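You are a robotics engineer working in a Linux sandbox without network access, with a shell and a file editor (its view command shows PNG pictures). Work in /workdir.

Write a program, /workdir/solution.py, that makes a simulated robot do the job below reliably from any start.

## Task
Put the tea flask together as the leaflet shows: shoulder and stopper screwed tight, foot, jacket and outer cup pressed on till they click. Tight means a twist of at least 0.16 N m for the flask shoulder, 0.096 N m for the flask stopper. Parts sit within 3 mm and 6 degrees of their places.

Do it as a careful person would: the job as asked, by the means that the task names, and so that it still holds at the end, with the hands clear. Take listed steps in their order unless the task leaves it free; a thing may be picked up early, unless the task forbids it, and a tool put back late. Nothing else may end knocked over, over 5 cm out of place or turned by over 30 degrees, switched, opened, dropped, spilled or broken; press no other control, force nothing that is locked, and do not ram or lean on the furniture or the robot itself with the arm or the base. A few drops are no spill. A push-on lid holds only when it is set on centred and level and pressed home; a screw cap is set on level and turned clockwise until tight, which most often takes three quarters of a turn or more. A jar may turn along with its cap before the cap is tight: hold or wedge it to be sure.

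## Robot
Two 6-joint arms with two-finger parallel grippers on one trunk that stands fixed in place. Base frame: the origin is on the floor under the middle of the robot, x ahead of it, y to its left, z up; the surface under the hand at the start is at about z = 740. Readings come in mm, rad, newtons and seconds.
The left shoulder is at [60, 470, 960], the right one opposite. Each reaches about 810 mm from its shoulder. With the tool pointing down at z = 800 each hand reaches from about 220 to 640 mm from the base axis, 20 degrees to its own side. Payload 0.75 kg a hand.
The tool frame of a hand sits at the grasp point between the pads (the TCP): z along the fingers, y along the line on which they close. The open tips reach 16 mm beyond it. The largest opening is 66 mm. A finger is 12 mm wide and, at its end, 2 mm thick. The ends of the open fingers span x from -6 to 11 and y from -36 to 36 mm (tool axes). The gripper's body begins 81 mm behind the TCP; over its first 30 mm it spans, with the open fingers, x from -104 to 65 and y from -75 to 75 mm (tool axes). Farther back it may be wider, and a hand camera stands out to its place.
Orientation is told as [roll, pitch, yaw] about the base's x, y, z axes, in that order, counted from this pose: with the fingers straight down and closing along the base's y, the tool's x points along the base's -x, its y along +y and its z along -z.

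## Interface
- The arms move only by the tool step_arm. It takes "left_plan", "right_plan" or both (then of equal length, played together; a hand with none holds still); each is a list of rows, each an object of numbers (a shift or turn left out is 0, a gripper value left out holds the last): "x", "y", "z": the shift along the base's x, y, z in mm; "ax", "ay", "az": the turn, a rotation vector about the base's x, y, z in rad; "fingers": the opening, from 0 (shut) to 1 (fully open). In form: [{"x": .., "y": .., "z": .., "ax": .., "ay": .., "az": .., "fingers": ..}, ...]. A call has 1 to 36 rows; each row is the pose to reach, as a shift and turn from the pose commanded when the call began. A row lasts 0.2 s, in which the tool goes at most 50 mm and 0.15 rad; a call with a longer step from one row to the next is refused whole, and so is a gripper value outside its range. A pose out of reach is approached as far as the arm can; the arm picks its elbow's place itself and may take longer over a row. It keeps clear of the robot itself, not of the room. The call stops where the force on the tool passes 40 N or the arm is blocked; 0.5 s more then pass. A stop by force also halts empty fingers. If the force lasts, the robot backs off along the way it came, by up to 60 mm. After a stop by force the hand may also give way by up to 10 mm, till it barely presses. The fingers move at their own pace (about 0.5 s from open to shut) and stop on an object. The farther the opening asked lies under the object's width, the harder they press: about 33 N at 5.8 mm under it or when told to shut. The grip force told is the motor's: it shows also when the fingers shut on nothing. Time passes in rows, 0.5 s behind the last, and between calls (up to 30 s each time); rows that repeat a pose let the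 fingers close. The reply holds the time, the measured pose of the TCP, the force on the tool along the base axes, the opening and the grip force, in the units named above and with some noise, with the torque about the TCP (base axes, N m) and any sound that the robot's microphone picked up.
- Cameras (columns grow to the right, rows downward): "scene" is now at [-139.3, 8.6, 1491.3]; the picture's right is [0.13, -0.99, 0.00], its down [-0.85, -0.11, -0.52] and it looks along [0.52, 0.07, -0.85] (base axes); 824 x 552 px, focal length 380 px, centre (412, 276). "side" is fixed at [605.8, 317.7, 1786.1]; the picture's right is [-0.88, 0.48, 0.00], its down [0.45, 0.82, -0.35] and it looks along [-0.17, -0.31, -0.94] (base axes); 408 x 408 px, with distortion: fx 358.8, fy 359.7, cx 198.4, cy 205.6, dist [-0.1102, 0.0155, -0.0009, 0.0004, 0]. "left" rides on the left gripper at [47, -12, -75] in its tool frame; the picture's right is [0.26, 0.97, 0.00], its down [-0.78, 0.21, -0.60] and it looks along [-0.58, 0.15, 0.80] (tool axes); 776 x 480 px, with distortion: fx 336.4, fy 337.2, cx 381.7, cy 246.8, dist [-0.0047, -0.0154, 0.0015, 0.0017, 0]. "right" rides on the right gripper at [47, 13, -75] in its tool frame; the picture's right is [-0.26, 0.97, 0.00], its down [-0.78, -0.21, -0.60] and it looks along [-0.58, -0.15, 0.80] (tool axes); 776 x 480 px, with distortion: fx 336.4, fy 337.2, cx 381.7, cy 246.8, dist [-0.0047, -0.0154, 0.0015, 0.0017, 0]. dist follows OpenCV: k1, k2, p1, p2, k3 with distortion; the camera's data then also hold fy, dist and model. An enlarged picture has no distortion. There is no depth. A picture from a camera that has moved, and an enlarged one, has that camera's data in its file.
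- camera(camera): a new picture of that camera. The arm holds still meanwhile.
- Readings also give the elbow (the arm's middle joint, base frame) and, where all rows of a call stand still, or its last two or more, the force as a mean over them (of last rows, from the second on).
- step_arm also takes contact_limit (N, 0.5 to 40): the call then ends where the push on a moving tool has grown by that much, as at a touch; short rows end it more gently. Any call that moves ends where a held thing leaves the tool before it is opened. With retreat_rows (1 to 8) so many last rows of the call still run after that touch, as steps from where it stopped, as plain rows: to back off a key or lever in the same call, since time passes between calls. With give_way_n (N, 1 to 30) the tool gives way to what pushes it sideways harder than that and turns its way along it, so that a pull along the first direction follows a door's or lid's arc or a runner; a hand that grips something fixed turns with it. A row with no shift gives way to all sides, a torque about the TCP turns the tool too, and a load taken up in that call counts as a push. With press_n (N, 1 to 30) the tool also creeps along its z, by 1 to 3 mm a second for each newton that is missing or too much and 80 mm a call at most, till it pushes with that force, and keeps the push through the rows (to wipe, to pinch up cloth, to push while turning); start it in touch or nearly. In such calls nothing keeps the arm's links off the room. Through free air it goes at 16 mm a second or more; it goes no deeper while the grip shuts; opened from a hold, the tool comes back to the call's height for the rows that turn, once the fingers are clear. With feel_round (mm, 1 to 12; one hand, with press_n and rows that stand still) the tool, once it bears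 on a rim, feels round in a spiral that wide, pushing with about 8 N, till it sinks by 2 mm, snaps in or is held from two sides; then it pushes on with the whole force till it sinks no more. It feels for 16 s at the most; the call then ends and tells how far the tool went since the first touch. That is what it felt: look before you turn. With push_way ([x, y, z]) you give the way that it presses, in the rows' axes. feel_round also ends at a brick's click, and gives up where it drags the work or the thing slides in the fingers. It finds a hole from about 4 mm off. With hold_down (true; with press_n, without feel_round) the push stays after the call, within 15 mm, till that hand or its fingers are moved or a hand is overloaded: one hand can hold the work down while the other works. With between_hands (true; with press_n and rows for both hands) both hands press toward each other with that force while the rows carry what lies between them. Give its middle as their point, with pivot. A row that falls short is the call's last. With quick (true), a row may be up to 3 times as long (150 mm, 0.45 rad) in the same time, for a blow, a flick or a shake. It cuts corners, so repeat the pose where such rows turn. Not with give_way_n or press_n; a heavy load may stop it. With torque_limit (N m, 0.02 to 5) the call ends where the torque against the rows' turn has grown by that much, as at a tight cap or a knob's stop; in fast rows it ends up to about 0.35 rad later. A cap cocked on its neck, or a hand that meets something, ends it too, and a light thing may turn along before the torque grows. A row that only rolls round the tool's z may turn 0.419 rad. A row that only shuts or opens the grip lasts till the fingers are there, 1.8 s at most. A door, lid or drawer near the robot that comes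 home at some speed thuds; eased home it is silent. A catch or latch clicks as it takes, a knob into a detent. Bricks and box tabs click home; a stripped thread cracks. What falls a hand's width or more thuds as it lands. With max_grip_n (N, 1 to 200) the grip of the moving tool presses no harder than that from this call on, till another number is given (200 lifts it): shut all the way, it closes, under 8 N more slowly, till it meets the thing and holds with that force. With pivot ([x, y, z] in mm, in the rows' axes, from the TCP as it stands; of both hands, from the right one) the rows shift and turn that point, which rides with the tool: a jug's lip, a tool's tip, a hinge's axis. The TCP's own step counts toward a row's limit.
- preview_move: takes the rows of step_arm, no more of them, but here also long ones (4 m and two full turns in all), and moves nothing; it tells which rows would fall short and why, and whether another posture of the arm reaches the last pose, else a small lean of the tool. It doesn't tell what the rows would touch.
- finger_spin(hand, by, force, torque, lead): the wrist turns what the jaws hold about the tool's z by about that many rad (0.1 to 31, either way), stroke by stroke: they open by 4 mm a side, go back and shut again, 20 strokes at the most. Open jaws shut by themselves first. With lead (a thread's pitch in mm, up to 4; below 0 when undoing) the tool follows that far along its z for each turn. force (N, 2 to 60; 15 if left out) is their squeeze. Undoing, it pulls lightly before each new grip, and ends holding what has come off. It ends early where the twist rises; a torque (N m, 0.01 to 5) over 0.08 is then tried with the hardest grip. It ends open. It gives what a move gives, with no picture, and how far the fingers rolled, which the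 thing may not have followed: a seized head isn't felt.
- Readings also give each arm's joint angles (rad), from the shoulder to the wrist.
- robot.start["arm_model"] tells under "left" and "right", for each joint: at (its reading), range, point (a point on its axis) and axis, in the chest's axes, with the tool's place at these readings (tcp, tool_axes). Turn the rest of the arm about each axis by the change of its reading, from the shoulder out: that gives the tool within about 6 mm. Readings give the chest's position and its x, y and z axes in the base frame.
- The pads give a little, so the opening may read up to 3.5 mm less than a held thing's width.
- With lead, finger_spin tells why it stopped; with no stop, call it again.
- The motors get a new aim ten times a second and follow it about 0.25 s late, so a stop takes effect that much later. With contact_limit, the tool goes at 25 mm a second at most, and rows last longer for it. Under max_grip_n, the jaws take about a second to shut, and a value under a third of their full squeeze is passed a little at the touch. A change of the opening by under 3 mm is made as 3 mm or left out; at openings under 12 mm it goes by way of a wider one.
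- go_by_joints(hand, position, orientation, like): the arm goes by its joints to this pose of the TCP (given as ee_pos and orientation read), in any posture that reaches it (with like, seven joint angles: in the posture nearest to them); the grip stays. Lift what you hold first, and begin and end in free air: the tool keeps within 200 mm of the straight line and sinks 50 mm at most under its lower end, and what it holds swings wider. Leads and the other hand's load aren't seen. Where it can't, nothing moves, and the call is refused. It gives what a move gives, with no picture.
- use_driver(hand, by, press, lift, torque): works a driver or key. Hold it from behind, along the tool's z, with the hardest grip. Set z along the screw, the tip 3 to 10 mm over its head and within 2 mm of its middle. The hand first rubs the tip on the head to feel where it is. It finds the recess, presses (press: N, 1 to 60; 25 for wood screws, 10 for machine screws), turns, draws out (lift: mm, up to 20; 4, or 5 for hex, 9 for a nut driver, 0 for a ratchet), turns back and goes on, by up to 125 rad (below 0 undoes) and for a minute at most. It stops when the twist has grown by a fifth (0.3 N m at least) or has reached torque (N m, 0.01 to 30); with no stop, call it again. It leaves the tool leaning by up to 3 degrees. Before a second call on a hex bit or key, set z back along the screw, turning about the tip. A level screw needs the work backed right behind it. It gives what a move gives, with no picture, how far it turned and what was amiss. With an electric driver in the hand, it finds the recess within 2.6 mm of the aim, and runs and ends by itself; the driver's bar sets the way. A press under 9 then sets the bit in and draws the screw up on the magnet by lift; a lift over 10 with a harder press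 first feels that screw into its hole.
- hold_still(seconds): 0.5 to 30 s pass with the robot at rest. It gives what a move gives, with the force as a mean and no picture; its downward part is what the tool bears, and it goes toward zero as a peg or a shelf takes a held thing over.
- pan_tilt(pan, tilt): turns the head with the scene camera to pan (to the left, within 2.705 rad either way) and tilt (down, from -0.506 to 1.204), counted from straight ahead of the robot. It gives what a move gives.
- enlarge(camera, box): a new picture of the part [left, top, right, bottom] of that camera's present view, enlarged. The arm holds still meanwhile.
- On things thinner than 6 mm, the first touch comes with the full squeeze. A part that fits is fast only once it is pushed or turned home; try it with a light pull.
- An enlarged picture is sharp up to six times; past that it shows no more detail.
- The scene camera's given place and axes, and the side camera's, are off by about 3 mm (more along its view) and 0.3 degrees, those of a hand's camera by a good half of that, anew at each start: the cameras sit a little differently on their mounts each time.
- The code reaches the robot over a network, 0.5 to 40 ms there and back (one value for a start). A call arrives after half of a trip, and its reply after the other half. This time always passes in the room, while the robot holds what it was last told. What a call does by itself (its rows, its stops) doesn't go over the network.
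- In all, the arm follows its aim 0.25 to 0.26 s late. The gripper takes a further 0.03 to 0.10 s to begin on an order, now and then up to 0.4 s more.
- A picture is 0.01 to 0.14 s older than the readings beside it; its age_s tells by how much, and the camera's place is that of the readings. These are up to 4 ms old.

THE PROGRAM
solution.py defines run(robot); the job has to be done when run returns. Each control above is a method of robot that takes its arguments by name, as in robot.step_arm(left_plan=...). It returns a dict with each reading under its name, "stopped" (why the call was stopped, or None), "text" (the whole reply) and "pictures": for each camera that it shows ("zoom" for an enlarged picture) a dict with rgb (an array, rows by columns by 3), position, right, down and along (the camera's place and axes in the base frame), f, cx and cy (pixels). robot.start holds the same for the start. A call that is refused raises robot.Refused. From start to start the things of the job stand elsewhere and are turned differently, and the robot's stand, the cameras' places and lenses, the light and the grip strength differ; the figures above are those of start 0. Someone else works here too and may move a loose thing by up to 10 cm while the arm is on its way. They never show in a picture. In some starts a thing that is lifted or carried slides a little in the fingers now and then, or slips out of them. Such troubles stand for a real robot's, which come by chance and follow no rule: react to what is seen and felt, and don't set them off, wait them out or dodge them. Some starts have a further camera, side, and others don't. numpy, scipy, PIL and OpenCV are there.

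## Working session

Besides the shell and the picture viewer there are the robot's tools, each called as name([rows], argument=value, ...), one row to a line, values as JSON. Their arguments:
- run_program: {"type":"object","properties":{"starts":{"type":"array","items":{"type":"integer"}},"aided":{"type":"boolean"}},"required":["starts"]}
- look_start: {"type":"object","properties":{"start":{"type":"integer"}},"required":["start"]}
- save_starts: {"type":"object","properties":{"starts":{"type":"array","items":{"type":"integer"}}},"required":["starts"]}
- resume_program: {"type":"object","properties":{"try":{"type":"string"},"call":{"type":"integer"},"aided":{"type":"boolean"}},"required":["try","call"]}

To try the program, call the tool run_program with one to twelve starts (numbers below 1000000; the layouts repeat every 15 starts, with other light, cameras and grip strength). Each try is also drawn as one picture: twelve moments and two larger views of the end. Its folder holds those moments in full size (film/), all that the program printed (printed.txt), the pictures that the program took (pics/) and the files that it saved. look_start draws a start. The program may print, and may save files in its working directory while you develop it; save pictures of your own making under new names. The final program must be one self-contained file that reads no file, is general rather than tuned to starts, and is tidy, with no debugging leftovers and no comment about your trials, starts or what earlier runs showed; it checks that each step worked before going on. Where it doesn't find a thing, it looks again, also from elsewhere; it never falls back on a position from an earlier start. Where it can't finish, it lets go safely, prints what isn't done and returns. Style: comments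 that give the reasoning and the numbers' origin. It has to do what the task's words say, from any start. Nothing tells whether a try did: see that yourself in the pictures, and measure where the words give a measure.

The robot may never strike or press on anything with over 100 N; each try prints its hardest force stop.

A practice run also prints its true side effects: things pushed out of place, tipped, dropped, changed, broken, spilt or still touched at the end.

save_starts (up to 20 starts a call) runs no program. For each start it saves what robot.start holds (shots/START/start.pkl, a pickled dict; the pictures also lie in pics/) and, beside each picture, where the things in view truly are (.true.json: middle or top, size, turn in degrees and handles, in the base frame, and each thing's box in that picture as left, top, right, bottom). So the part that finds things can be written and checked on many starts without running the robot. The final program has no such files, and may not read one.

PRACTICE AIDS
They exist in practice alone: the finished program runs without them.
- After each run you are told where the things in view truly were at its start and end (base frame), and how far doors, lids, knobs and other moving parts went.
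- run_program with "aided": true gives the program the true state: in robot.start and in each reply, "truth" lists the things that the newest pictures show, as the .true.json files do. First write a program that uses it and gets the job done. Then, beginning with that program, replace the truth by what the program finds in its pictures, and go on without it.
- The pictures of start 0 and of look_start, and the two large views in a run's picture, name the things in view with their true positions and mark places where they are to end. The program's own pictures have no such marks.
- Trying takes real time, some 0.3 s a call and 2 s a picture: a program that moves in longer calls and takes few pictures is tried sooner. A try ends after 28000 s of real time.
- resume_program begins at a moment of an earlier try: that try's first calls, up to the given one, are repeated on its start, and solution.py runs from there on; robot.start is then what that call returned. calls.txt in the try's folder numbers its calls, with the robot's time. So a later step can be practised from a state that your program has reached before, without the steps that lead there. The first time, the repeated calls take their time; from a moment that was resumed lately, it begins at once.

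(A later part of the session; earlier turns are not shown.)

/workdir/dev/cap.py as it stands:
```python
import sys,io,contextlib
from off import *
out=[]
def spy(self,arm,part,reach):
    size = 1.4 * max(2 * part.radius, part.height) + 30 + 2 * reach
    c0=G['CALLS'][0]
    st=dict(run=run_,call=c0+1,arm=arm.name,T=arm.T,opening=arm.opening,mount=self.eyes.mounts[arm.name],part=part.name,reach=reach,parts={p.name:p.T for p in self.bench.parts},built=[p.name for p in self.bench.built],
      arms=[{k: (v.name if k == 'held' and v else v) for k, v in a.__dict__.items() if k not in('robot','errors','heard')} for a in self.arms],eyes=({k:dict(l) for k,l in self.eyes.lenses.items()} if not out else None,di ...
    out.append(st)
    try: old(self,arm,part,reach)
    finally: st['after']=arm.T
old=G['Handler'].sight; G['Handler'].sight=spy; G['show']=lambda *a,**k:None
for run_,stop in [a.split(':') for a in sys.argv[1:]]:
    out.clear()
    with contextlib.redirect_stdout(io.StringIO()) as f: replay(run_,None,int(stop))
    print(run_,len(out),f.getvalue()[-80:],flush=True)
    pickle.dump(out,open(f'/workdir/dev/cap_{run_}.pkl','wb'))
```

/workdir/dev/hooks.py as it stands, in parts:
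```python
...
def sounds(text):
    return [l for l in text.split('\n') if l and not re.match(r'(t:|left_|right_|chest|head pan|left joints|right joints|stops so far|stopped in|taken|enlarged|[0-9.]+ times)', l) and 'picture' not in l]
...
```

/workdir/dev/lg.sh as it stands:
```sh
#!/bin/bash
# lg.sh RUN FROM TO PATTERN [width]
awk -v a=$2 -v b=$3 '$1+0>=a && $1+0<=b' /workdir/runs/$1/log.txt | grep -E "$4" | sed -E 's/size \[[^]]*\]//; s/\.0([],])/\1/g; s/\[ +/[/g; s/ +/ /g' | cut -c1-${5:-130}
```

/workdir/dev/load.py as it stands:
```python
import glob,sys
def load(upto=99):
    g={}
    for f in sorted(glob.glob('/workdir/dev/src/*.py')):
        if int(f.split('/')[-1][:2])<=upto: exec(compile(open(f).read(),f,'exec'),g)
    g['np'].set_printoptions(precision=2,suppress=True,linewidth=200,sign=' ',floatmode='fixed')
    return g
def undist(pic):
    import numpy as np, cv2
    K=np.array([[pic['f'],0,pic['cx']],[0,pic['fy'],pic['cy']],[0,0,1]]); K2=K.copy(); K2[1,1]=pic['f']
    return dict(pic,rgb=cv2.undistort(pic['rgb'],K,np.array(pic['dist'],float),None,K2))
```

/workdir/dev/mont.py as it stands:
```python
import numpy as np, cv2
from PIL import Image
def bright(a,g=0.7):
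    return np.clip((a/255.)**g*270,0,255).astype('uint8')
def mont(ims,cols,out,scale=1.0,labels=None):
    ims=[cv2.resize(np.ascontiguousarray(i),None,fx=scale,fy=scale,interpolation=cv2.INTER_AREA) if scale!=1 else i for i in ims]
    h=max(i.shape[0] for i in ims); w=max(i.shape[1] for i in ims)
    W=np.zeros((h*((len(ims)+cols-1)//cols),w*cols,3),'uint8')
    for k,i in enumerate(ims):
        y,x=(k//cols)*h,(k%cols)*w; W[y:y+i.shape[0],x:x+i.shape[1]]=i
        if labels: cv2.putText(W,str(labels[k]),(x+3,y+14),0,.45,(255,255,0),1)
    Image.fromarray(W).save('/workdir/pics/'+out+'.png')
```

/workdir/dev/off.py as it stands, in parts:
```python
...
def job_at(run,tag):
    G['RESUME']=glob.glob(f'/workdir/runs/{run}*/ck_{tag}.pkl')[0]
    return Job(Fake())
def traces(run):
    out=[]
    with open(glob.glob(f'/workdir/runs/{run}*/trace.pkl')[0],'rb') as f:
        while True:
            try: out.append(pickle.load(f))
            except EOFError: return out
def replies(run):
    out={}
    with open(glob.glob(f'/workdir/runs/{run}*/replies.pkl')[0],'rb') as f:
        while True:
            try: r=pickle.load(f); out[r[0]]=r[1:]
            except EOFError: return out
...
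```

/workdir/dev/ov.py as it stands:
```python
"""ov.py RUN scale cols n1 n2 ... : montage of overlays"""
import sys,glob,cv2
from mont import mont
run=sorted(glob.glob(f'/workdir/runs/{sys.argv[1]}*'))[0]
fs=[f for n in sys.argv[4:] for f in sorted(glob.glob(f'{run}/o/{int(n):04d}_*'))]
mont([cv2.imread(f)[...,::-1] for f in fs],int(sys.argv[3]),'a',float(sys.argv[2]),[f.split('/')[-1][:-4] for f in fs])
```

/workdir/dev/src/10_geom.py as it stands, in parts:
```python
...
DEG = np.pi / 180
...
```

View /workdir/pics/a.png

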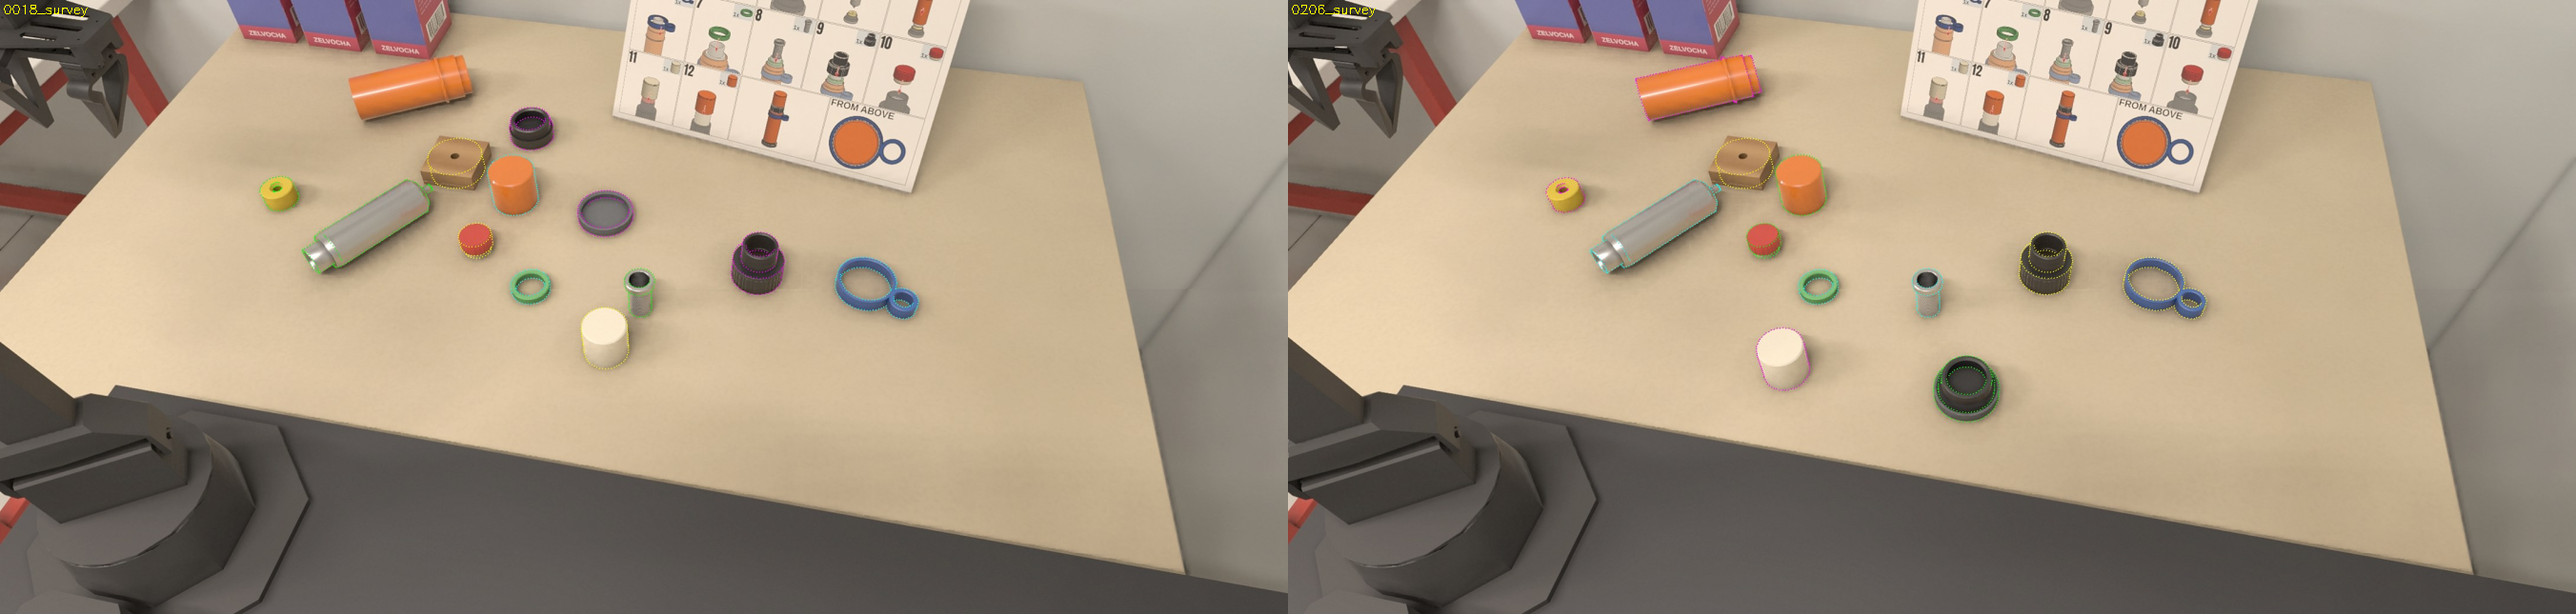

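```bash
cd /workdir/dev && for r in 026_start1 026_start2 026_start3 026_start14 027_start4 027_start6 027_start7 027_start10 027_start12 027_start13; do echo "-- $r"; ./lg.sh $r 0 2000 "(landed|seated\?|TROUBLE) (loop|gasket)" 110 | sed -E 's/TRUE \[[0-9]+, [0-9]+, /T[/; s/yaw [-0-9.]+ //; s/False //'; done; cat /tmp/c1.txt /tmp/c2.txt | cut -c1-40
```

```text
-- 026_start1
-- 026_start2
-- 026_start3
-- 026_start14
-- 027_start4
431 landed loop -0.08 T[891] tilt 2 z [881, 901]
435 seated? loop 0.56 -0.80 1.07 T[890] tilt 0 z [882, 898]
478 landed gasket 19.10 T[944] tilt 3 z [938, 951]
489 landed gasket 19.57 T[945] tilt 1 z [939, 950]
531 landed gasket 18.10 T[943] tilt 4 z [936, 950]
543 landed gasket 18.66 T[944] tilt 2 z [937, 950]
554 landed gasket 18.69 T[943] tilt 3 z [937, 950]
579 landed gasket 18.31 T[943] tilt 4 z [936, 950]
582 TROUBLE gasket the gasket does not go in
618 TROUBLE gasket the gasket is not where it was
671 landed gasket 17.19 T[942] tilt 4 z [935, 949]
675 seated? gasket 0.44 17.22 3.93 T[942] tilt 4 z [935, 949]
705 seated? gasket 0.89 0.07 0.35 T[925] tilt 0 z [920, 930]
-- 027_start6
607 landed loop 16.43 T[905] tilt 14 z [884, 925]
611 seated? loop 0.19 16.42 13.36 T[905] tilt 14 z [885, 925]
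631 seated? loop 6.14 -1.32 2.80 T[905] tilt 13 z [884, 925]
673 TROUBLE loop the hand does not get round the loop
696 seated? loop 8.60 -2.29 3.69 T[904] tilt 14 z [883, 925]
734 seated? loop 0.84 -1.45 0.16 T[890] tilt 0 z [882, 898]
779 landed gasket 16.93 T[943] tilt 12 z [932, 955]
783 seated? gasket 1.69 17.85 11.73 T[943] tilt 12 z [932, 954]
818 seated? gasket 0.58 -0.02 0.38 T[925] tilt 0 z [920, 930]
-- 027_start7
545 landed loop -0.19 T[890] tilt 0 z [882, 899]
549 seated? loop 0.40 -0.40 0.15 T[890] tilt 0 z [882, 898]
592 landed gasket 17.05 T[942] tilt 5 z [934, 950]
596 seated? gasket 0.50 16.90 5.52 T[942] tilt 5 z [934, 950]
626 seated? gasket 0.50 -0.02 0.35 T[925] tilt 0 z [920, 930]
-- 027_start10
531 landed loop 17.00 T[904] tilt 15 z [883, 926]
535 seated? loop 0.45 16.70 13.56 T[903] tilt 14 z [884, 923]
562 TROUBLE loop the loop cannot be made out at the flask
582 seated? loop 0.10 -0.54 0.61 T[890] tilt 0 z [882, 898]
651 landed gasket 16.66 T[942] tilt 9 z [932, 951]
655 seated? gasket 0.68 16.44 9.41 T[941] tilt 9 z [931, 951]
685 seated? gasket 1.04 -0.29 0.49 T[925] tilt 0 z [920, 930]
-- 027_start12
421 landed loop -1.25 T[891] tilt 2 z [881, 901]
425 seated? loop 0.39 -1.14 0.38 T[890] tilt 0 z [882, 898]
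465 landed gasket 17.59 T[943] tilt 5 z [936, 950]
469 seated? gasket 0.62 17.38 4.35 T[943] tilt 5 z [936, 950]
497 seated? gasket 0.59 12.23 8.52 T[938] tilt 8 z [928, 947]
526 seated? gasket 0.87 -0.55 0.61 T[925] tilt 0 z [920, 930]
-- 027_start13
516 landed loop 0.62 T[891] tilt 3 z [881, 901]
520 seated? loop 0.44 -0.40 0.32 T[890] tilt 0 z [882, 898]
526 TROUBLE gasket the gasket is not where it was
596 TROUBLE gasket the fingers missed the gasket
645 landed gasket 17.43 T[943] tilt 3 z [937, 949]
649 seated? gasket 0.56 17.79 3.04 T[943] tilt 3 z [937, 949]
684 seated? gasket 0.66 -0.26 0.15 T[925] tilt 0 z [920, 930]awk: fatal: cannot open file `/workdir/runs/026_start1/log.txt' for reading: No such file or directory
awk: fatal: cannot open file `/workdir/runs/026_start2/log.txt' for reading: No such file or directory
awk: fatal: cannot open file `/workdir/runs/026_start3/log.txt' for reading: No such file or directory
awk: fatal: cannot open file `/workdir/runs/026_start14/log.txt' for reading: No such file or directory
```

```bash
cd /workdir/dev && ./lg.sh 027_start4 466 490 "lower|line |landed" 110; ./lg.sh 027_start4 582 680 "lower|landed|held|found|TROUBLE|!!|grip" 150; echo; ./lg.sh 027_start10 518 562 "lower|line |landed|press|inspect" 170;  ./lg.sh 027_start6 590 607 "lower|line |landed|press" 110
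```

```text
468 line 203 [-0.68 0.65 -1.20] 1.89 [-2.59 3.42 0.01]
471 line 203 [0.27 0.40 -0.99] 0.61 [5.94 -7.51 0.47]
472 lower 1.01 [-0.24 0.90 -0.73] [1.54 -1.82 2.71]
473 lower 2.81 [-0.04 0.51 0.09] [1.37 -2.02 4.09]
474 lower 4.61 [0.48 -0.38 1.63] [1.48 -1.99 5.47]
475 lower 6.41 [1.17 -0.56 1.94] [2.81 -3.33 9.10]
478 landed gasket 19.10 TRUE [371, 154, 944] tilt 3 yaw -127.0 z [938, 951]
481 line 203 [-1.33 0.24 -1.14] 1.73 [0.04 0.06 -5.25]
484 line 203 [-0.39 0.48 -2.79] 0.85 [5.95 -7.36 -0.86]
485 lower -0.79 [-0.13 0.13 -0.43] [0.01 0.47 -5.04]
486 lower 1.01 [0.19 -0.43 0.26] [0.79 -0.64 3.67]
489 landed gasket 19.57 TRUE [372, 154, 945] tilt 1 yaw -127.0 z [939, 950]
582 TROUBLE gasket the gasket does not go in
588 lower 2.00 [1.46 -0.61 0.80] [-5.06 2.13 1.90]
589 lower 4.50 [1.40 -0.69 -0.42] [-12.23 4.94 1.83]
590 lower 7.00 [0.74 -0.81 -0.04] [-8.60 3.69 2.34]
591 lower 9.50 [1.76 -0.97 0.65] [3.26 -0.94 1.28]
592 lower 12.00 [0.81 -0.94 0.14] [-8.20 3.85 2.52]
593 lower 14.50 [1.53 -1.34 2.03] [-12.04 5.10 3.86]
594 lower 17.00 [2.79 -1.75 4.23] [-4.32 2.06 3.98]
595 lower 19.50 [3.01 -1.82 6.62] [-7.15 2.91 6.19]
618 TROUBLE gasket the gasket is not where it was
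630 found gasket (array([580.61, 233.03, 745.00]), array([-0.00, -0.00, 1.00])) TRUE [575, 229, 745] tilt 0 yaw 151.0 z [740, 750]
642 gripped gasket 5.80 5.30
644 held gasket [0.16 1.06 -0.25] [1.70 0.48 -0.01] 0.99 5.80 TRUE [572, 232, 783] tilt 1 yaw 153.0 z [777, 788]
647 held gasket [0.01 -0.09 0.17] [-0.88 0.54 -0.00] 0.97 5.80 TRUE [373, 150, 964] tilt 2 yaw -147.0 z [958, 970]
665 lower 1.80 [0.29 -0.31 0.02] [0.43 -0.78 2.57]
666 lower 3.60 [0.17 -0.11 -0.38] [1.75 -1.92 4.22]
667 lower 5.40 [-0.13 0.08 -0.17] [2.78 -2.50 5.54]
668 lower 7.20 [0.05 0.07 0.33] [3.24 -4.14 8.50]
671 landed gasket 17.19 TRUE [374, 153, 942] tilt 4 yaw -147.0 z [935, 949]

518 lower 3.70 [0.91 1.40 0.06] [0.91 -0.88 2.36]
519 lower 5.50 [1.08 1.12 0.47] [-1.05 0.46 2.76]
520 lower 7.30 [1.19 1.00 1.19] [0.20 -0.51 3.80]
521 lower 9.10 [1.06 1.13 1.00] [0.42 -0.74 3.99]
522 lower 10.90 [1.17 1.02 1.41] [-0.21 -0.08 3.81]
523 lower 13.70 [0.66 1.44 0.54] [0.35 -0.17 4.08]
524 lower 18.70 [0.61 1.48 0.39] [0.18 -0.38 3.52]
525 lower 23.70 [0.40 1.60 0.93] [-0.03 -0.33 3.87]
526 lower 28.70 [2.79 1.37 5.59] [2.47 -0.39 12.60]
529 inspect loop flask [6.22 -1.26] host [0.00 -0.07] loose [3.76 -1.57 -2.45] [0.97 1.62 1.54] cam [-0.48 0.61 -2.09] [-0.37 -0.96 0.22] [0.40 0.89 0.43 0.76] [133 100 1
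531 inspect loop flask [6.92 -0.66] host [-0.02 0.00] loose [5.39 -1.31 11.57] [-9.54 11.43 -0.36] cam [-4.40 1.21 -5.31] [0.37 -1.55 -0.88] [0.99 0.92 0.92 0.81] [103 71
531 landed loop 17.00 TRUE [400, 156, 904] tilt 15 yaw 48.0 z [883, 926]
535 inspect loop flask [-6.21 -1.57] host [-0.21 -0.09] loose [-6.22 -1.66 -0.27] [0.85 -0.32 5.79] cam [0.71 0.07 2.96] [0.00 0.76 -0.22] [0.98 0.89 0.96 0.91] [151 106 
543 lower 2.00 [-0.12 0.22 -1.29] [0.91 -0.84 2.29]
544 lower 4.50 [-0.23 0.24 0.01] [1.08 -0.91 2.39]
545 lower 7.00 [-0.20 0.13 0.36] [0.78 -0.39 2.36]
546 lower 9.50 [0.74 -0.92 -1.01] [0.81 -0.73 2.47]
547 lower 12.00 [0.75 -0.73 -0.42] [0.89 -0.66 3.31]
548 lower 14.50 [0.66 -0.73 0.12] [1.01 -0.70 3.21]
549 lower 17.00 [0.92 -0.99 -0.17] [1.10 -0.34 2.35]
550 lower 19.50 [0.42 -0.47 0.24] [1.59 -1.81 3.49]
551 lower 22.00 [0.49 -0.33 0.95] [1.19 -1.35 2.93]
552 lower 24.50 [0.50 -0.73 2.19] [1.47 -1.90 5.99]
554 press 3.50 [0.49 -0.61 -0.22] [0.37 -0.78 5.56]
555 press 7.00 [-1.00 0.59 -2.13] [3.72 -4.50 13.03]
556 press 7.00 [-0.82 0.22 -2.72] [2.63 -3.83 13.94]
560 inspect loop flask [-1.40 3.17] host [-0.52 0.26] loose [5.12 7.36 15.34] [2.82 -0.81 -0.29] cam [0.55 0.84 -2.62] [-0.14 0.18 -0.03] [0.42 0.28 0.47 0.43] [112 100 1
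562 inspect loop flask [-5.12 5.99] host [-0.34 0.26] loose [-4.77 6.92 -4.18] [-3.49 1.61 0.78] cam [9.13 3.32 3.68] [-0.43 0.89 -1.29] [0.94 0.93 0.59 0.39] [99 75 154 
590 line 182 [0.55 0.25 -0.48] 0.46 [0.57 -0.81 2.78]
590 line 169 [0.55 0.25 12.52] 0.46 [0.57 -0.81 2.78]
593 line 169 [0.23 0.53 -1.12] 0.22 [0.81 -1.08 2.14]
594 lower 0.88 [0.80 0.29 0.86] [0.85 -1.24 2.53]
595 lower 2.68 [0.89 0.41 0.26] [0.54 -0.77 2.58]
596 lower 4.48 [0.52 0.19 -0.04] [0.42 -0.88 2.53]
597 lower 6.28 [0.60 -0.00 0.56] [0.95 -1.18 3.68]
598 lower 8.08 [0.43 0.09 -0.16] [1.24 -1.50 4.15]
599 lower 10.88 [0.80 -0.29 0.42] [0.66 -1.13 4.03]
600 lower 15.88 [0.73 -0.37 1.69] [1.27 -1.52 4.26]
601 lower 20.88 [0.44 -0.49 1.59] [1.27 -2.03 4.25]
602 lower 25.88 [1.35 -0.87 4.95] [2.06 -1.63 10.66]
607 landed loop 16.43 TRUE [416, 147, 905] tilt 14 yaw 31.0 z [884, 925]
```

```bash
cd /workdir/dev && ./lg.sh 027_start8 120 130 "inspect|!!" 220; ./lg.sh 027_start8 165 179 "inspect|held|!!" 220; ./lg.sh 027_start8 206 230 "inspect|held|!!" 220; python3 ov.py 027_start8 0.6 1 $(ls /workdir/runs/027_start8/o | awk -F_ '$1>=174 && $1<=179 {print $1+0}'); cat /tmp/c1.txt /tmp/c2.txt | cut -c1-60
```

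```text
126 !! step_arm ["right hand out of reach, approached as far as the arm can: row 6 (row 6: the arm can't take that pose from this posture; short by 7.0 mm and 0.017 rad)"] None
128 inspect foot flask [-1.70 -0.03] host [-0.07 0.02] loose [-1.41 -2.03 2.21] [-0.48 -0.68 0.01] cam [7.27 1.69 7.42] [1.37 2.49 -3.13] [1.00 0.96 0.91 0.83] [13 47 71 136] H [0.95 44.00 0.82 133.00] 0.00
169 held cushion [0.27 0.55 -1.44] [0.96 0.54 0.00] 0.93 37.00 TRUE [512, 643, 794] tilt 0 yaw -8.0 z [782, 806]
172 held cushion [-0.24 -0.18 0.40] [-0.60 0.64 -0.00] 0.93 37.00 TRUE [322, 88, 806] tilt 1 yaw 7.0 z [794, 819]
173 !! step_arm ['right hand out of reach, approached as far as the arm can: row 3 (row 3: the arm is stretched; short by 3.0 mm and 0.0 rad)'] None
177 inspect cushion flask [-0.18 -0.06] host [-0.04 0.09] loose [2.45 -1.55 -5.50] [2.01 -2.30 0.02] cam [0.00 0.00 0.00] [0.00 0.00 0.00] [0.00 0.00 1.00 0.79] [0 0 37 152] H [0.00 0.00 0.84 98.00] 0.00
179 inspect cushion flask [-0.24 -0.08] host [-0.04 0.09] loose [5.31 -0.95 -9.77] [1.81 -2.04 0.01] cam [0.00 0.00 0.00] [0.00 0.00 0.00] [0.00 0.00 1.00 0.78] [0 0 36 152] H [0.00 0.00 0.85 98.00] 0.00
219 held cushion [0.18 1.59 -1.47] [0.79 0.55 -0.00] 0.93 37.00 TRUE [509, 644, 792] tilt 0 yaw -8.0 z [780, 804]
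222 held cushion [-0.23 -0.18 0.36] [-0.58 0.69 0.00] 0.94 37.00 TRUE [324, 88, 805] tilt 1 yaw 7.0 z [792, 817]
226 inspect cushion flask [-0.80 -0.36] host [0.49 0.16] loose [-0.19 -3.59 1.29] [-1.09 -1.40 0.02] cam [6.61 -3.96 5.77] [0.91 3.71 -3.31] [0.94 0.93 0.95 0.78] [66 101 33 150] H [0.92 78.00 0.85 98.00] 0.00
229 inspect cushion flask [0.22 -0.05] host [-0.20 0.08] loose [-0.37 0.34 0.60] [-0.77 0.28 -0.00] cam [0.18 0.84 0.36] [0.18 0.79 0.05] [0.93 0.92 0.97 0.74] [78 143 31 144] H [0.94 104.00 0.77 86.00] 0.00
027_start9 70 0] 1.03
699   miss 19.00 [  0.41  -3.53 -32.50] 1.03
END 701 enlarge vs enlarge
```

View /workdir/pics/a.png

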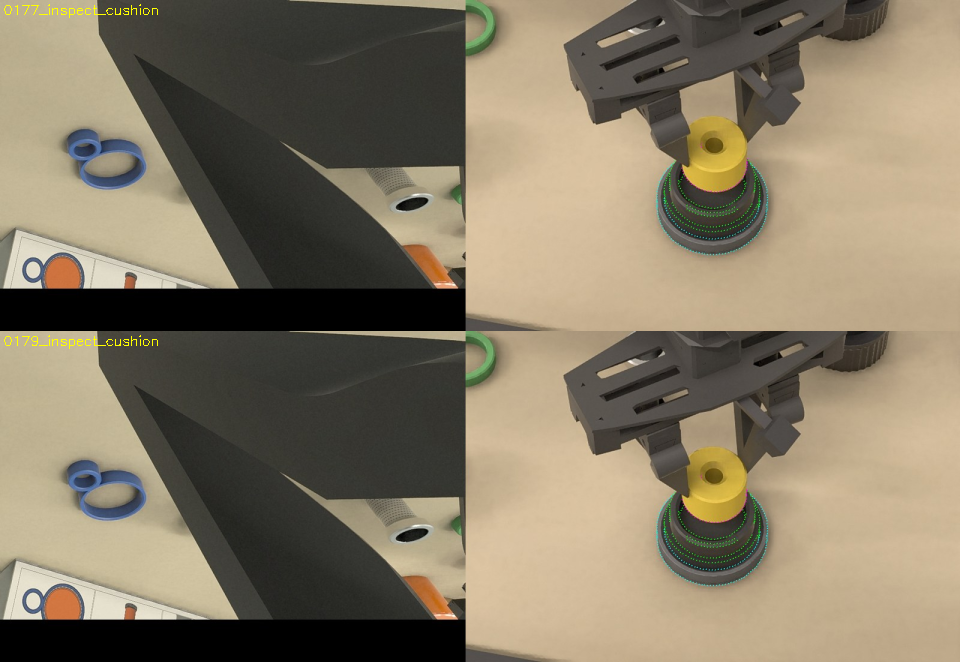

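```bash
cd /workdir/dev && cat > t1.py <<'E'
from off import *
job=job_at('027_start8','foot'); b=job.bench
R=replies('027_start8'); arm=job.right
for c,(name,kw,rep) in R.items():
    if 100<c<226 and ('right_plan' in kw or kw.get('hand')=='right'):
        q=np.delete(rep['right_joint angles'],2)
        print(c,name,len(kw.get('right_plan',[])),np.array(rep['right_ee_pos']),np.array(rep['right_orientation']),q,sounds(rep['text'])[:1] and 'OUT')
for t in traces('027_start8'):
    if t['arm']=='right' and 100<t['call']<226: print(t['call'],t['n'],'aim0',t['aim0'],'aim',t['aim'],'q',t['q'])
E
python3 t1.py
```

```text
125 step_arm 18 [ 488.40 -269.90  904.10] [-0.39 -0.58  0.85] [ 0.52  0.19  2.05 -0.71  0.31  0.41] []
126 step_arm 16 [ 433.20 -140.40  863.50] [-0.29 -0.71  1.15] [ 0.73  0.33  2.05 -0.73  0.01  0.41] OUT
153 step_arm 18 [ 614.00 -523.90 1000.00] [-0.70 -0.36  0.25] [ 0.12  0.44  1.35 -0.77  1.06  0.30] []
154 step_arm 12 [ 466.60 -645.90 1062.30] [-0.46  0.07 -0.17] [-0.21  0.29  1.24 -0.47  1.66 -0.08] []
173 step_arm 18 [ 538.20 -695.80 1091.70] [-0.68  0.09 -0.24] [-0.20  0.83  0.29 -0.76  2.00 -0.33] OUT
174 step_arm 18 [ 299.40 -334.70  990.40] [-0.21 -0.11  0.51] [ 0.67 -0.30  2.14 -0.23  1.24  0.24] []
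175 step_arm 7 [ 251.70 -312.10  982.50] [-0.15 -0.13  0.58] [ 0.83 -0.40  2.24 -0.19  1.21  0.32] []
196 step_arm 6 [ 251.60 -312.20  982.40] [-0.15 -0.13  0.58] [ 0.83 -0.40  2.24 -0.19  1.21  0.32] []
197 step_arm 19 [ 226.10 -606.80 1192.30] [-0.51  0.20  0.04] [-0.20 -0.46  1.66 -0.58  1.94 -0.50] []
198 go_by_joints 0 [ 225.90 -606.80 1193.60] [-0.50  0.19  0.04] [-0.20 -0.46  1.66 -0.58  1.94 -0.50] []
200 step_arm 13 [ 320.20 -539.10 1022.00] [-0.00 -0.01  0.00] [-0.26 -0.29  2.00  0.00  1.42 -0.26] []
223 step_arm 18 [ 420.40 -222.50  914.00] [-0.09 -0.42  0.70] [ 0.63  0.13  1.98 -0.10  0.61  0.02] []
224 step_arm 14 [266.60 -10.30 852.00] [-0.00 -0.67  1.12] [ 1.16  0.37  1.97 -0.15  0.13  0.17] []
126 24 aim0 [-0.26 -0.29  2.00  0.00  1.42 -0.27] aim [ 0.96  0.47  2.07 -1.10 -0.33  0.78] q [ 0.73  0.33  2.05 -0.73  0.01  0.41]
154 20 aim0 [ 0.73  0.33  2.05 -0.73  0.01  0.41] aim [-0.26 -0.29  2.01  0.00  1.42 -0.26] q [-0.20  0.30  1.24 -0.47  1.66 -0.08]
175 30 aim0 [-0.20  0.30  1.24 -0.47  1.66 -0.08] aim [ 1.16  0.37  1.97 -0.16  0.14  0.18] q [ 0.83 -0.40  2.24 -0.19  1.21  0.32]
197 10 aim0 [ 0.83 -0.40  2.24 -0.19  1.21  0.32] aim [ 0.88 -0.45  2.07 -0.18  1.44  0.33] q [-0.20 -0.46  1.66 -0.58  1.94 -0.50]
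200 11 aim0 [-0.20 -0.46  1.65 -0.58  1.94 -0.50] aim [-0.26 -0.29  2.01  0.00  1.42 -0.26] q [-0.26 -0.29  2.01 -0.00  1.42 -0.26]
224 25 aim0 [-0.26 -0.29  2.01 -0.00  1.42 -0.26] aim [ 1.16  0.37  1.97 -0.16  0.14  0.18] q [ 1.16  0.37  1.97 -0.15  0.13  0.17]
```

```bash
cd /workdir/dev && cat > t1.py <<'E'
from off import *
for d in sorted(glob.glob('/workdir/runs/02[4-7]_start*')):
    run=d.split('/')[-1]
    try: T=traces(run+'/')
    except Exception as e: continue
    o=[]
    for t in T:
        a,b=t['aim0'],t['aim']
        if (a[4]*b[4]<0 and abs(a[4]-b[4])>0.1):
            s=a[4]/(a[4]-b[4]); o.append(f"{t['arm'][0]}{t['call']}:{a[3]+s*(b[3]-a[3]):.1f}/{np.abs(t['q']-b).max()/DEG:.0f}")
    big=[f"{t['arm'][0]}{t['call']}:{np.abs(t['q']-t['aim']).max()/DEG:.0f}(q5 {t['aim'][4]:.2f})" for t in T if np.abs(t['q']-t['aim']).max()>3.5*DEG]
    print(run,' '.join(o),'| BIG',' '.join(big[:8]))
E
python3 t1.py
```

```text
(no output)
```

```bash
cd /workdir/dev && sed -i "s#traces(run+'/')#traces(run+'/'[:0]) if not run.endswith('t1') else traces(run+'/.')#; s#except Exception as e: continue#except Exception as e: print(run,e); continue#" t1.py && python3 t1.py; ls /workdir/runs | tail -30 | tr '\n' ' '
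```

```text
024_start0 l204:0.5/0 l245:0.5/0 l258:0.4/1 r280:0.3/13 l319:0.4/0 r340:-0.6/1 | BIG r280:13(q5 -0.06) l496:5(q5 1.53)
024_start11 l121:-0.0/1 l137:-0.1/1 r179:0.7/7 r216:0.6/1 l304:0.1/0 l356:0.1/0 l374:0.1/2 l461:-0.0/1 | BIG r179:7(q5 -0.04) r232:33(q5 0.04) r306:33(q5 0.06) r422:12(q5 0.08)
024_start14 l197:0.3/0 r199:0.5/3 l240:0.4/0 r242:0.8/0 l254:0.2/0 l278:0.3/0 l293:0.2/0 l304:0.3/0 l318:0.2/1 l329:0.3/0 l343:0.2/0 l354:0.3/0 l368:0.2/1 l379:0.3/0 l393:0.2/1 l404:0.3/0 l418:0.2/0 l426:0.3/0 | BIG r236:10(q5 -0.02)
024_start5 r145:-1.1/3 r178:-1.1/0 l241:0.2/0 l289:0.4/0 l307:0.2/0 l336:0.2/0 l352:0.4/0 r396:0.6/23 l529:0.4/0 l574:0.2/0 r621:0.9/21 r660:0.8/0 l663:0.0/0 | BIG r396:23(q5 -0.04) r544:8(q5 0.08) r621:21(q5 -0.03)
025_start0 l198:0.4/1 l238:0.5/0 l249:0.4/1 r271:0.2/2 l309:0.4/0 r322:0.6/1 r602:-0.2/0 r702:-0.2/0 r771:-0.2/0 r868:-0.2/0 | BIG 
025_start11 l93:0.0/2 l108:-0.1/0 r124:0.4/2 r156:0.5/0 l213:0.3/1 l278:0.1/0 l292:0.5/1 l395:0.2/1 l679:0.1/2 r769:-0.0/1 r866:-0.1/0 r933:-0.0/0 r1026:-0.0/1 | BIG r215:4(q5 0.03) l667:8(q5 0.04) l678:4(q5 -0.05)
025_start14 r97:-1.0/1 r137:-1.0/0 l215:0.2/1 l256:0.3/0 l333:-0.4/1 l352:-0.8/0 l368:0.6/2 l421:0.8/0 l460:0.7/2 l471:0.8/0 l513:0.7/1 l524:0.7/0 l564:0.7/1 l575:0.8/0 l618:0.7/1 l629:0.8/0 l670:0.7/1 l681:0.7/0 l723:0.7/1 l734:0.7/0 l776:0.6/1 l787:0.7/0 | BIG 
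025_start5 r106:-1.1/0 r137:-1.1/0 l212:0.2/0 l256:0.2/0 l273:0.4/1 l332:0.3/0 r678:-0.2/0 r776:-0.2/0 l801:-0.0/1 l821:0.0/0 r854:-0.0/0 r951:-0.0/0 | BIG 
026_start1 list index out of range
026_start14 r91:-1.0/1 r118:-1.0/0 l193:0.2/0 l237:0.3/1 l307:-0.5/0 l326:-0.9/1 l339:0.6/1 r373:0.4/5 l422:0.3/1 r424:0.4/0 | BIG r373:5(q5 -0.05)
026_start2 l148:-0.1/1 l159:0.0/0 l230:0.4/1 l269:0.2/0 l281:0.5/1 l350:0.5/1 r646:-0.1/0 r737:-0.0/1 r802:-0.0/0 r864:-0.0/1 | BIG l147:7(q5 0.04)
026_start3 r135:1.2/3 r163:1.1/0 l203:-0.0/0 l251:0.0/0 l265:0.3/1 l322:0.3/0 r587:-0.4/1 r672:-0.4/0 r749:-0.4/1 r797:-0.4/1 | BIG r205:4(q5 0.03)
027_start10 r65:0.4/2 r95:0.3/1 l296:0.4/0 l338:0.2/0 l362:-0.5/1 l380:-0.5/1 l393:0.4/0 l449:0.4/0 r830:-0.1/0 r938:-0.0/0 r961:-0.0/2 r979:0.0/0 r1020:-0.1/0 r1118:0.0/1 | BIG l375:13(q5 -0.04) r415:5(q5 0.05)
027_start12 r114:0.3/3 r149:0.4/0 r166:0.8/3 r191:0.8/0 l212:0.0/0 l258:-0.2/0 l277:-0.2/1 l348:-0.0/0 r652:0.0/1 r741:-0.0/0 r839:0.0/1 r940:-0.0/0 | BIG 
027_start13 r130:-1.3/1 r160:-1.3/0 l278:0.4/0 l319:0.4/1 l337:0.4/1 l395:0.5/1 r791:-0.0/0 r882:-0.1/0 r929:-0.0/0 r1024:-0.0/0 | BIG 
027_start4 r100:0.4/1 r127:0.4/0 l192:-0.3/0 l229:0.0/0 l306:0.2/1 l360:0.3/1 r1019:-0.0/0 r1113:-0.0/1 r1198:-0.1/1 r1300:0.0/1 l1408:-0.0/1 l1425:0.1/1 | BIG r329:5(q5 0.05) l1422:5(q5 -0.04)
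027_start6 r162:0.5/2 r190:0.5/0 l248:0.1/1 l286:-0.0/0 l489:0.1/1 l567:0.0/0 r976:-0.0/0 r1076:-0.1/0 l1100:0.2/0 l1117:0.8/1 r1154:-0.0/1 r1259:-0.1/0 | BIG r325:4(q5 0.10)
027_start7 l251:0.1/1 l264:-0.0/1 l346:0.1/0 l390:0.4/0 l403:0.9/1 l461:0.4/0 r740:-0.0/1 r845:-0.1/0 r922:0.0/1 r1020:-0.0/1 | BIG r425:8(q5 0.03)
027_start8 r126:-0.9/22 l271:0.0/1 l315:0.6/0 | BIG r126:22(q5 -0.33) r154:44(q5 1.42) r175:61(q5 0.14) r197:62(q5 1.44)
027_start9 l226:0.3/0 l265:0.3/0 l352:0.5/1 l429:0.3/1 | BIG l798:4(q5 1.00)
022_start1 022_start10 022_start2 022_start3 022_start4 022_start5 022_start6 022_start8 023_start0 024_start0 024_start11 024_start14 024_start5 025_start0 025_start11 025_start14 025_start5 026_start1 026_start14 026_start2 026_start3 027_start10 027_start12 027_start13 027_start4 027_start6 027_start7 027_start8 027_start9 999_replay 
```

```bash
cd /workdir/dev && for r in 027_start4 027_start6 027_start7 027_start8 027_start9 027_start10 027_start12 027_start13; do echo "-- $r"; a=$(grep -h "landed liner" /workdir/runs/$r/log.txt | head -1 | cut -d' ' -f1); b=$(grep -h "checkpoint jacket" /workdir/runs/$r/log.txt | head -1 | cut -d' ' -f1); ./lg.sh $r $a $b "landed|seated|press|gripped" 110 | awk '/ press /{gsub(/[][]/,""); printf "%d:%.1f/%.0f ", $3,$6,$9; next}{print}' | sed -E 's/TRUE \[[0-9]+, [0-9]+, /T[/; s/yaw [-0-9.]+ //; s/False //; s/ z \[.*//'; done
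```

```text
-- 027_start4
214 landed liner 4.69 T[860] tilt 1
3:0.0/7 7:0.0/8 10:-0.2/10 14:-1.4/11 14:-1.5/12 17:-3.0/13 17:-4.1/16 226 seated? liner 0.94 0.77 1.62 T[856] tilt 1
238 gripped liner 31.60 32.40
245 seated? liner 0.85 0.77 0.19 T[856] tilt 0
-- 027_start6
273 landed liner 4.95 T[860] tilt 1
3:-0.0/7 7:0.0/9 10:-0.2/14 14:-0.6/15 17:-3.2/17 17:-4.0/19 284 seated? liner 0.53 4.43 1.96 T[860] tilt 2
293 gripped liner 32.20 32.40
3:-1.0/6 7:-1.1/11 10:-1.4/16 14:-1.6/16 17:-3.3/18 306 seated? liner 0.88 4.08 1.25 T[859] tilt 1
314 gripped liner 32.20 32.40
320 seated? liner 0.87 3.63 2.81 T[859] tilt 3
343 seated? liner 0.96 3.96 2.96 T[859] tilt 3
353 gripped liner 32.20 32.40
3:-1.2/1 7:-1.2/2 10:-1.2/4 14:-1.2/4 17:-1.2/3 21:-1.4/10 24:-1.6/11 28:-1.6/12 31:-2.3/17 370 seated? liner 0.50 3.46 0.96 T[859] tilt 1
382 gripped liner 32.20 32.40
3:-0.6/5 7:-0.4/7 10:-0.5/10 14:-0.6/14 17:-1.5/16 21:-2.7/20 395 seated? liner 0.60 3.21 0.55 T[858] tilt 0
418 seated? liner 0.65 3.49 0.55 T[858] tilt 0
431 gripped liner 32.20 32.40
3:-0.3/0 7:-0.3/6 10:-0.3/7 14:-0.3/6 17:-0.6/4 21:-0.7/13 24:-0.8/14 28:-1.1/14 31:-2.2/19 31:-3.2/19 448 seated? liner 0.47 2.47 2.43 T[857] tilt 3
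460 gripped liner 32.20 32.40
3:-0.5/2 7:-0.8/10 10:-1.0/11 14:-2.1/19 472 seated? liner 0.59 2.06 0.53 T[857] tilt 0
-- 027_start7
370 landed liner 4.96 T[860] tilt 1
3:-0.2/3 7:-0.2/6 10:-0.1/10 14:-0.1/12 17:-2.2/14 17:-2.2/15 21:-2.3/18 24:-3.0/19 28:-8.3/20 384 seated? liner 0.46 0.15 0.60 T[855] tilt 1
-- 027_start8
292 landed liner 4.87 T[860] tilt 2
3:-0.1/6 7:0.0/7 10:-0.1/10 14:-0.0/13 17:-1.1/15 17:-1.1/15 21:-1.8/18 24:-3.5/18 24:-5.5/20 306 seated? liner 0.37 -0.04 0.56 T[855] tilt 1
-- 027_start9
249 landed liner 4.63 T[860] tilt 2
3:0.1/4 7:0.1/7 10:-0.0/13 14:-0.1/11 17:-0.2/17 21:-1.6/17 21:-1.7/18 24:-4.4/19 262 seated? liner 0.87 3.48 1.99 T[859] tilt 2
275 gripped liner 32.00 32.40
282 seated? liner 1.34 2.23 0.48 T[858] tilt 1
-- 027_start10
318 landed liner 4.65 T[860] tilt 1
3:0.0/5 7:0.0/8 10:0.0/9 14:0.0/13 17:-0.5/15 21:-0.5/19 24:-3.1/18 24:-4.7/21 331 seated? liner 0.63 -0.05 0.88 T[855] tilt 1
-- 027_start12
240 landed liner 4.64 T[860] tilt 3
3:0.0/4 7:-0.1/6 10:-0.1/9 14:-0.1/12 17:-0.1/14 21:-3.2/15 21:-3.7/19 252 seated? liner 0.79 1.37 1.04 T[856] tilt 1
-- 027_start13
298 landed liner 9.11 T[864] tilt 0
3:-0.7/2 7:-2.7/1 7:-4.5/4 7:-4.5/7 10:-4.5/11 14:-4.5/13 17:-4.6/15 21:-4.6/19 24:-5.3/20 28:-9.6/21 313 seated? liner 0.80 0.17 0.05 T[855] tilt 0
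```

```bash
cd /workdir/dev && for r in 4 6 7 10 12 13; do ./lg.sh 027_start$r 0 2000 "seated\? (str|cush|inner|outer|foot|jack|shou|stop)" 110 | sed -E 's/TRUE \[[0-9]+, [0-9]+, /T[/; s/yaw [-0-9.]+ //; s/False //; s/True //; s/ z \[.*//; s/^[0-9]+ seated\? //' | tr '\n' ';'; echo; done;  ./lg.sh 027_start4 740 800 "inspect|seated" 220; cat /tmp/c1.txt /tmp/c2.txt | grep 027 | cut -c1-20
```

```text
foot 0.47 0.57 0.39 T[759] tilt 0;cushion 1.10 0.52 1.79 T[772] tilt 0;jacket 1.85 -0.94 1.11 T[839] tilt 0;strainer 2.95 -1.37 0.39 T[922] tilt 0;strainer 3.24 -1.40 0.12 T[922] tilt 0;strainer 3.14 -1.43 0.73 T[922] tilt 0;strainer 3.21 -0.63 1.05 T[922] tilt 0;strainer 2.94 -0.58 0.85 T[922] tilt 0;strainer 2.76 -0.49 0.74 T[922] tilt 0;strainer 3.32 -0.48 1.12 T[922] tilt 0;strainer 2.97 -0.55 0.80 T[922] tilt 0;strainer 2.72 -0.71 0.79 T[922] tilt 0;strainer 3.46 -1.01 0.95 T[922] tilt 0;strainer 2.51 -0.69 0.60 T[922] tilt 0;strainer 2.29 -0.65 0.56 T[922] tilt 0;shoulder 0.47 0.43 0.88 T[933] tilt 0;stopper 1.04 0.30 1.22 T[964] tilt 0;inner cup 0.64 0.64 0.35 T[958] tilt 0;outer cup 1.94 0.41 0.48 T[961] tilt 0;
foot 0.47 0.25 0.21 T[759] tilt 0;cushion 0.89 0.43 1.09 T[772] tilt 0;jacket 0.96 0.97 0.45 T[839] tilt 0;strainer 0.68 0.02 0.45 T[922] tilt 0;shoulder 0.30 -0.19 0.72 T[933] tilt 0;stopper 0.93 -0.26 1.22 T[964] tilt 0;inner cup 1.11 -0.49 1.35 T[958] tilt 0;outer cup 1.31 -0.63 0.21 T[961] tilt 0;
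foot 0.84 0.19 0.88 T[759] tilt 0;cushion 0.63 0.55 1.48 T[772] tilt 0;jacket 0.80 0.79 0.58 T[839] tilt 0;strainer 2.25 -0.92 2.02 T[922] tilt 0;shoulder 0.51 -0.12 1.50 T[933] tilt 0;stopper 1.08 -0.47 0.88 T[964] tilt 0;inner cup 0.90 0.25 0.60 T[958] tilt 0;outer cup 0.67 -1.05 0.35 T[961] tilt 0;
foot 0.56 0.14 0.84 T[759] tilt 0;cushion 1.30 0.63 1.65 T[772] tilt 0;jacket 0.86 0.97 0.19 T[839] tilt 0;strainer 0.85 -0.87 0.42 T[922] tilt 0;shoulder 0.32 -0.01 0.74 T[933] tilt 0;stopper 0.91 -0.45 1.70 T[964] tilt 0;inner cup 0.64 -0.73 0.73 T[958] tilt 0;outer cup 0.92 -0.33 0.36 T[961] tilt 0;
foot 0.62 0.20 0.88 T[759] tilt 0;cushion 0.80 0.50 0.29 T[772] tilt 0;jacket 0.94 0.67 0.67 T[839] tilt 0;strainer 1.37 -1.48 1.18 T[922] tilt 0;shoulder 0.46 -0.09 1.01 T[933] tilt 0;stopper 1.26 0.45 1.26 T[964] tilt 0;inner cup 0.96 0.19 1.91 T[958] tilt 0;outer cup 0.17 0.08 0.38 T[961] tilt 0;
foot 0.53 -0.24 0.95 T[759] tilt 0;cushion 0.72 0.52 1.20 T[772] tilt 0;jacket 0.87 1.10 0.05 T[839] tilt 0;strainer 0.79 -0.69 0.39 T[922] tilt 0;shoulder 0.91 -0.34 0.32 T[933] tilt 0;stopper 0.94 -0.07 1.11 T[964] tilt 0;inner cup 0.80 -0.10 2.51 T[958] tilt 0;outer cup 0.58 -0.26 0.28 T[961] tilt 0;
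743 inspect strainer flask [0.01 -0.06] host [0.12 0.41] loose [0.48 0.23 0.11] [0.06 -0.19 0.00] cam [0.12 0.04 0.16] [0.01 0.09 -0.01] [0.85 0.88 0.85 0.90] [132 387 71 528] H [0.91 52.00 0.93 53.00] 0.07
761 inspect strainer flask [0.50 0.17] host [0.05 -0.04] loose [1.60 0.86 -0.87] [0.09 0.03 -0.00] cam [0.08 0.67 -0.41] [-0.16 -0.24 0.13] [0.85 0.86 0.94 0.87] [61 437 12 483] H [0.79 16.00 0.00 0.00] 0.20
765 inspect strainer flask [-0.26 -0.19] host [0.06 -0.21] loose [0.11 1.51 -0.43] [0.49 -0.74 0.01] cam [0.14 -0.20 0.32] [0.08 0.15 -0.06] [0.69 0.87 0.95 0.84] [64 447 32 607] H [0.83 22.00 0.88 25.00] 0.17
765 seated? strainer 2.95 -1.37 0.39 False TRUE [375, 154, 922] tilt 0 yaw 95.0 z [895, 949]
780 inspect strainer flask [-0.01 0.01] host [-0.07 -0.07] loose [-0.14 0.21 -0.03] [0.48 0.17 -0.00] cam [0.00 0.11 0.29] [-0.02 0.04 0.01] [0.67 0.87 0.96 0.84] [64 443 25 588] H [0.84 21.00 0.85 24.00] 0.13
780 seated? strainer 3.24 -1.40 0.12 False TRUE [375, 154, 922] tilt 0 yaw 95.0 z [895, 949]
797 inspect strainer flask [0.01 -0.00] host [-0.05 -0.06] loose [-0.39 0.44 -0.03] [0.32 0.56 0.00] cam [0.05 0.16 0.02] [-0.02 -0.02 0.02] [0.68 0.86 0.95 0.84] [61 441 29 590] H [0.85 21.00 0.86 24.00] 0.12
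797 seated? strainer 3.14 -1.43 0.73 False TRUE [375, 154, 922] tilt 0 yaw 95.0 z [895, 949]
027_start10 40 e 205
027_start4 28 line 6
027_start9 70 0] 1.0
027_start8 22 acket 
027_start12 21  lowe
```

```bash
cd /workdir/dev && cat /tmp/c1.txt /tmp/c2.txt | grep -E "027|END" | cut -c1-50; ls cap_*; pgrep -fa cap.py
```

```text
027_start10 40 e 205 [-1.24 -0.66 14.47] 0.45 [-4.
END 401 step_arm vs step_arm
027_start4 28 line 63 [-0.13  0.72 37.68] 0.31 [-2
END 331 enlarge vs enlarge
027_start6 34  0.55] 0.10
END 381 enlarge vs enlarge
027_start9 70 0] 1.03
END 701 enlarge vs enlarge
027_start8 22 acket the hands have no room to work
END 311 step_arm vs step_arm
027_start12 21  lower 18.23 [-0.11 -1.42  5.28] [-
END 331 enlarge vs enlarge
cap_027_start10.pkl
cap_027_start12.pkl
cap_027_start4.pkl
cap_027_start6.pkl
cap_027_start8.pkl
cap_027_start9.pkl
```

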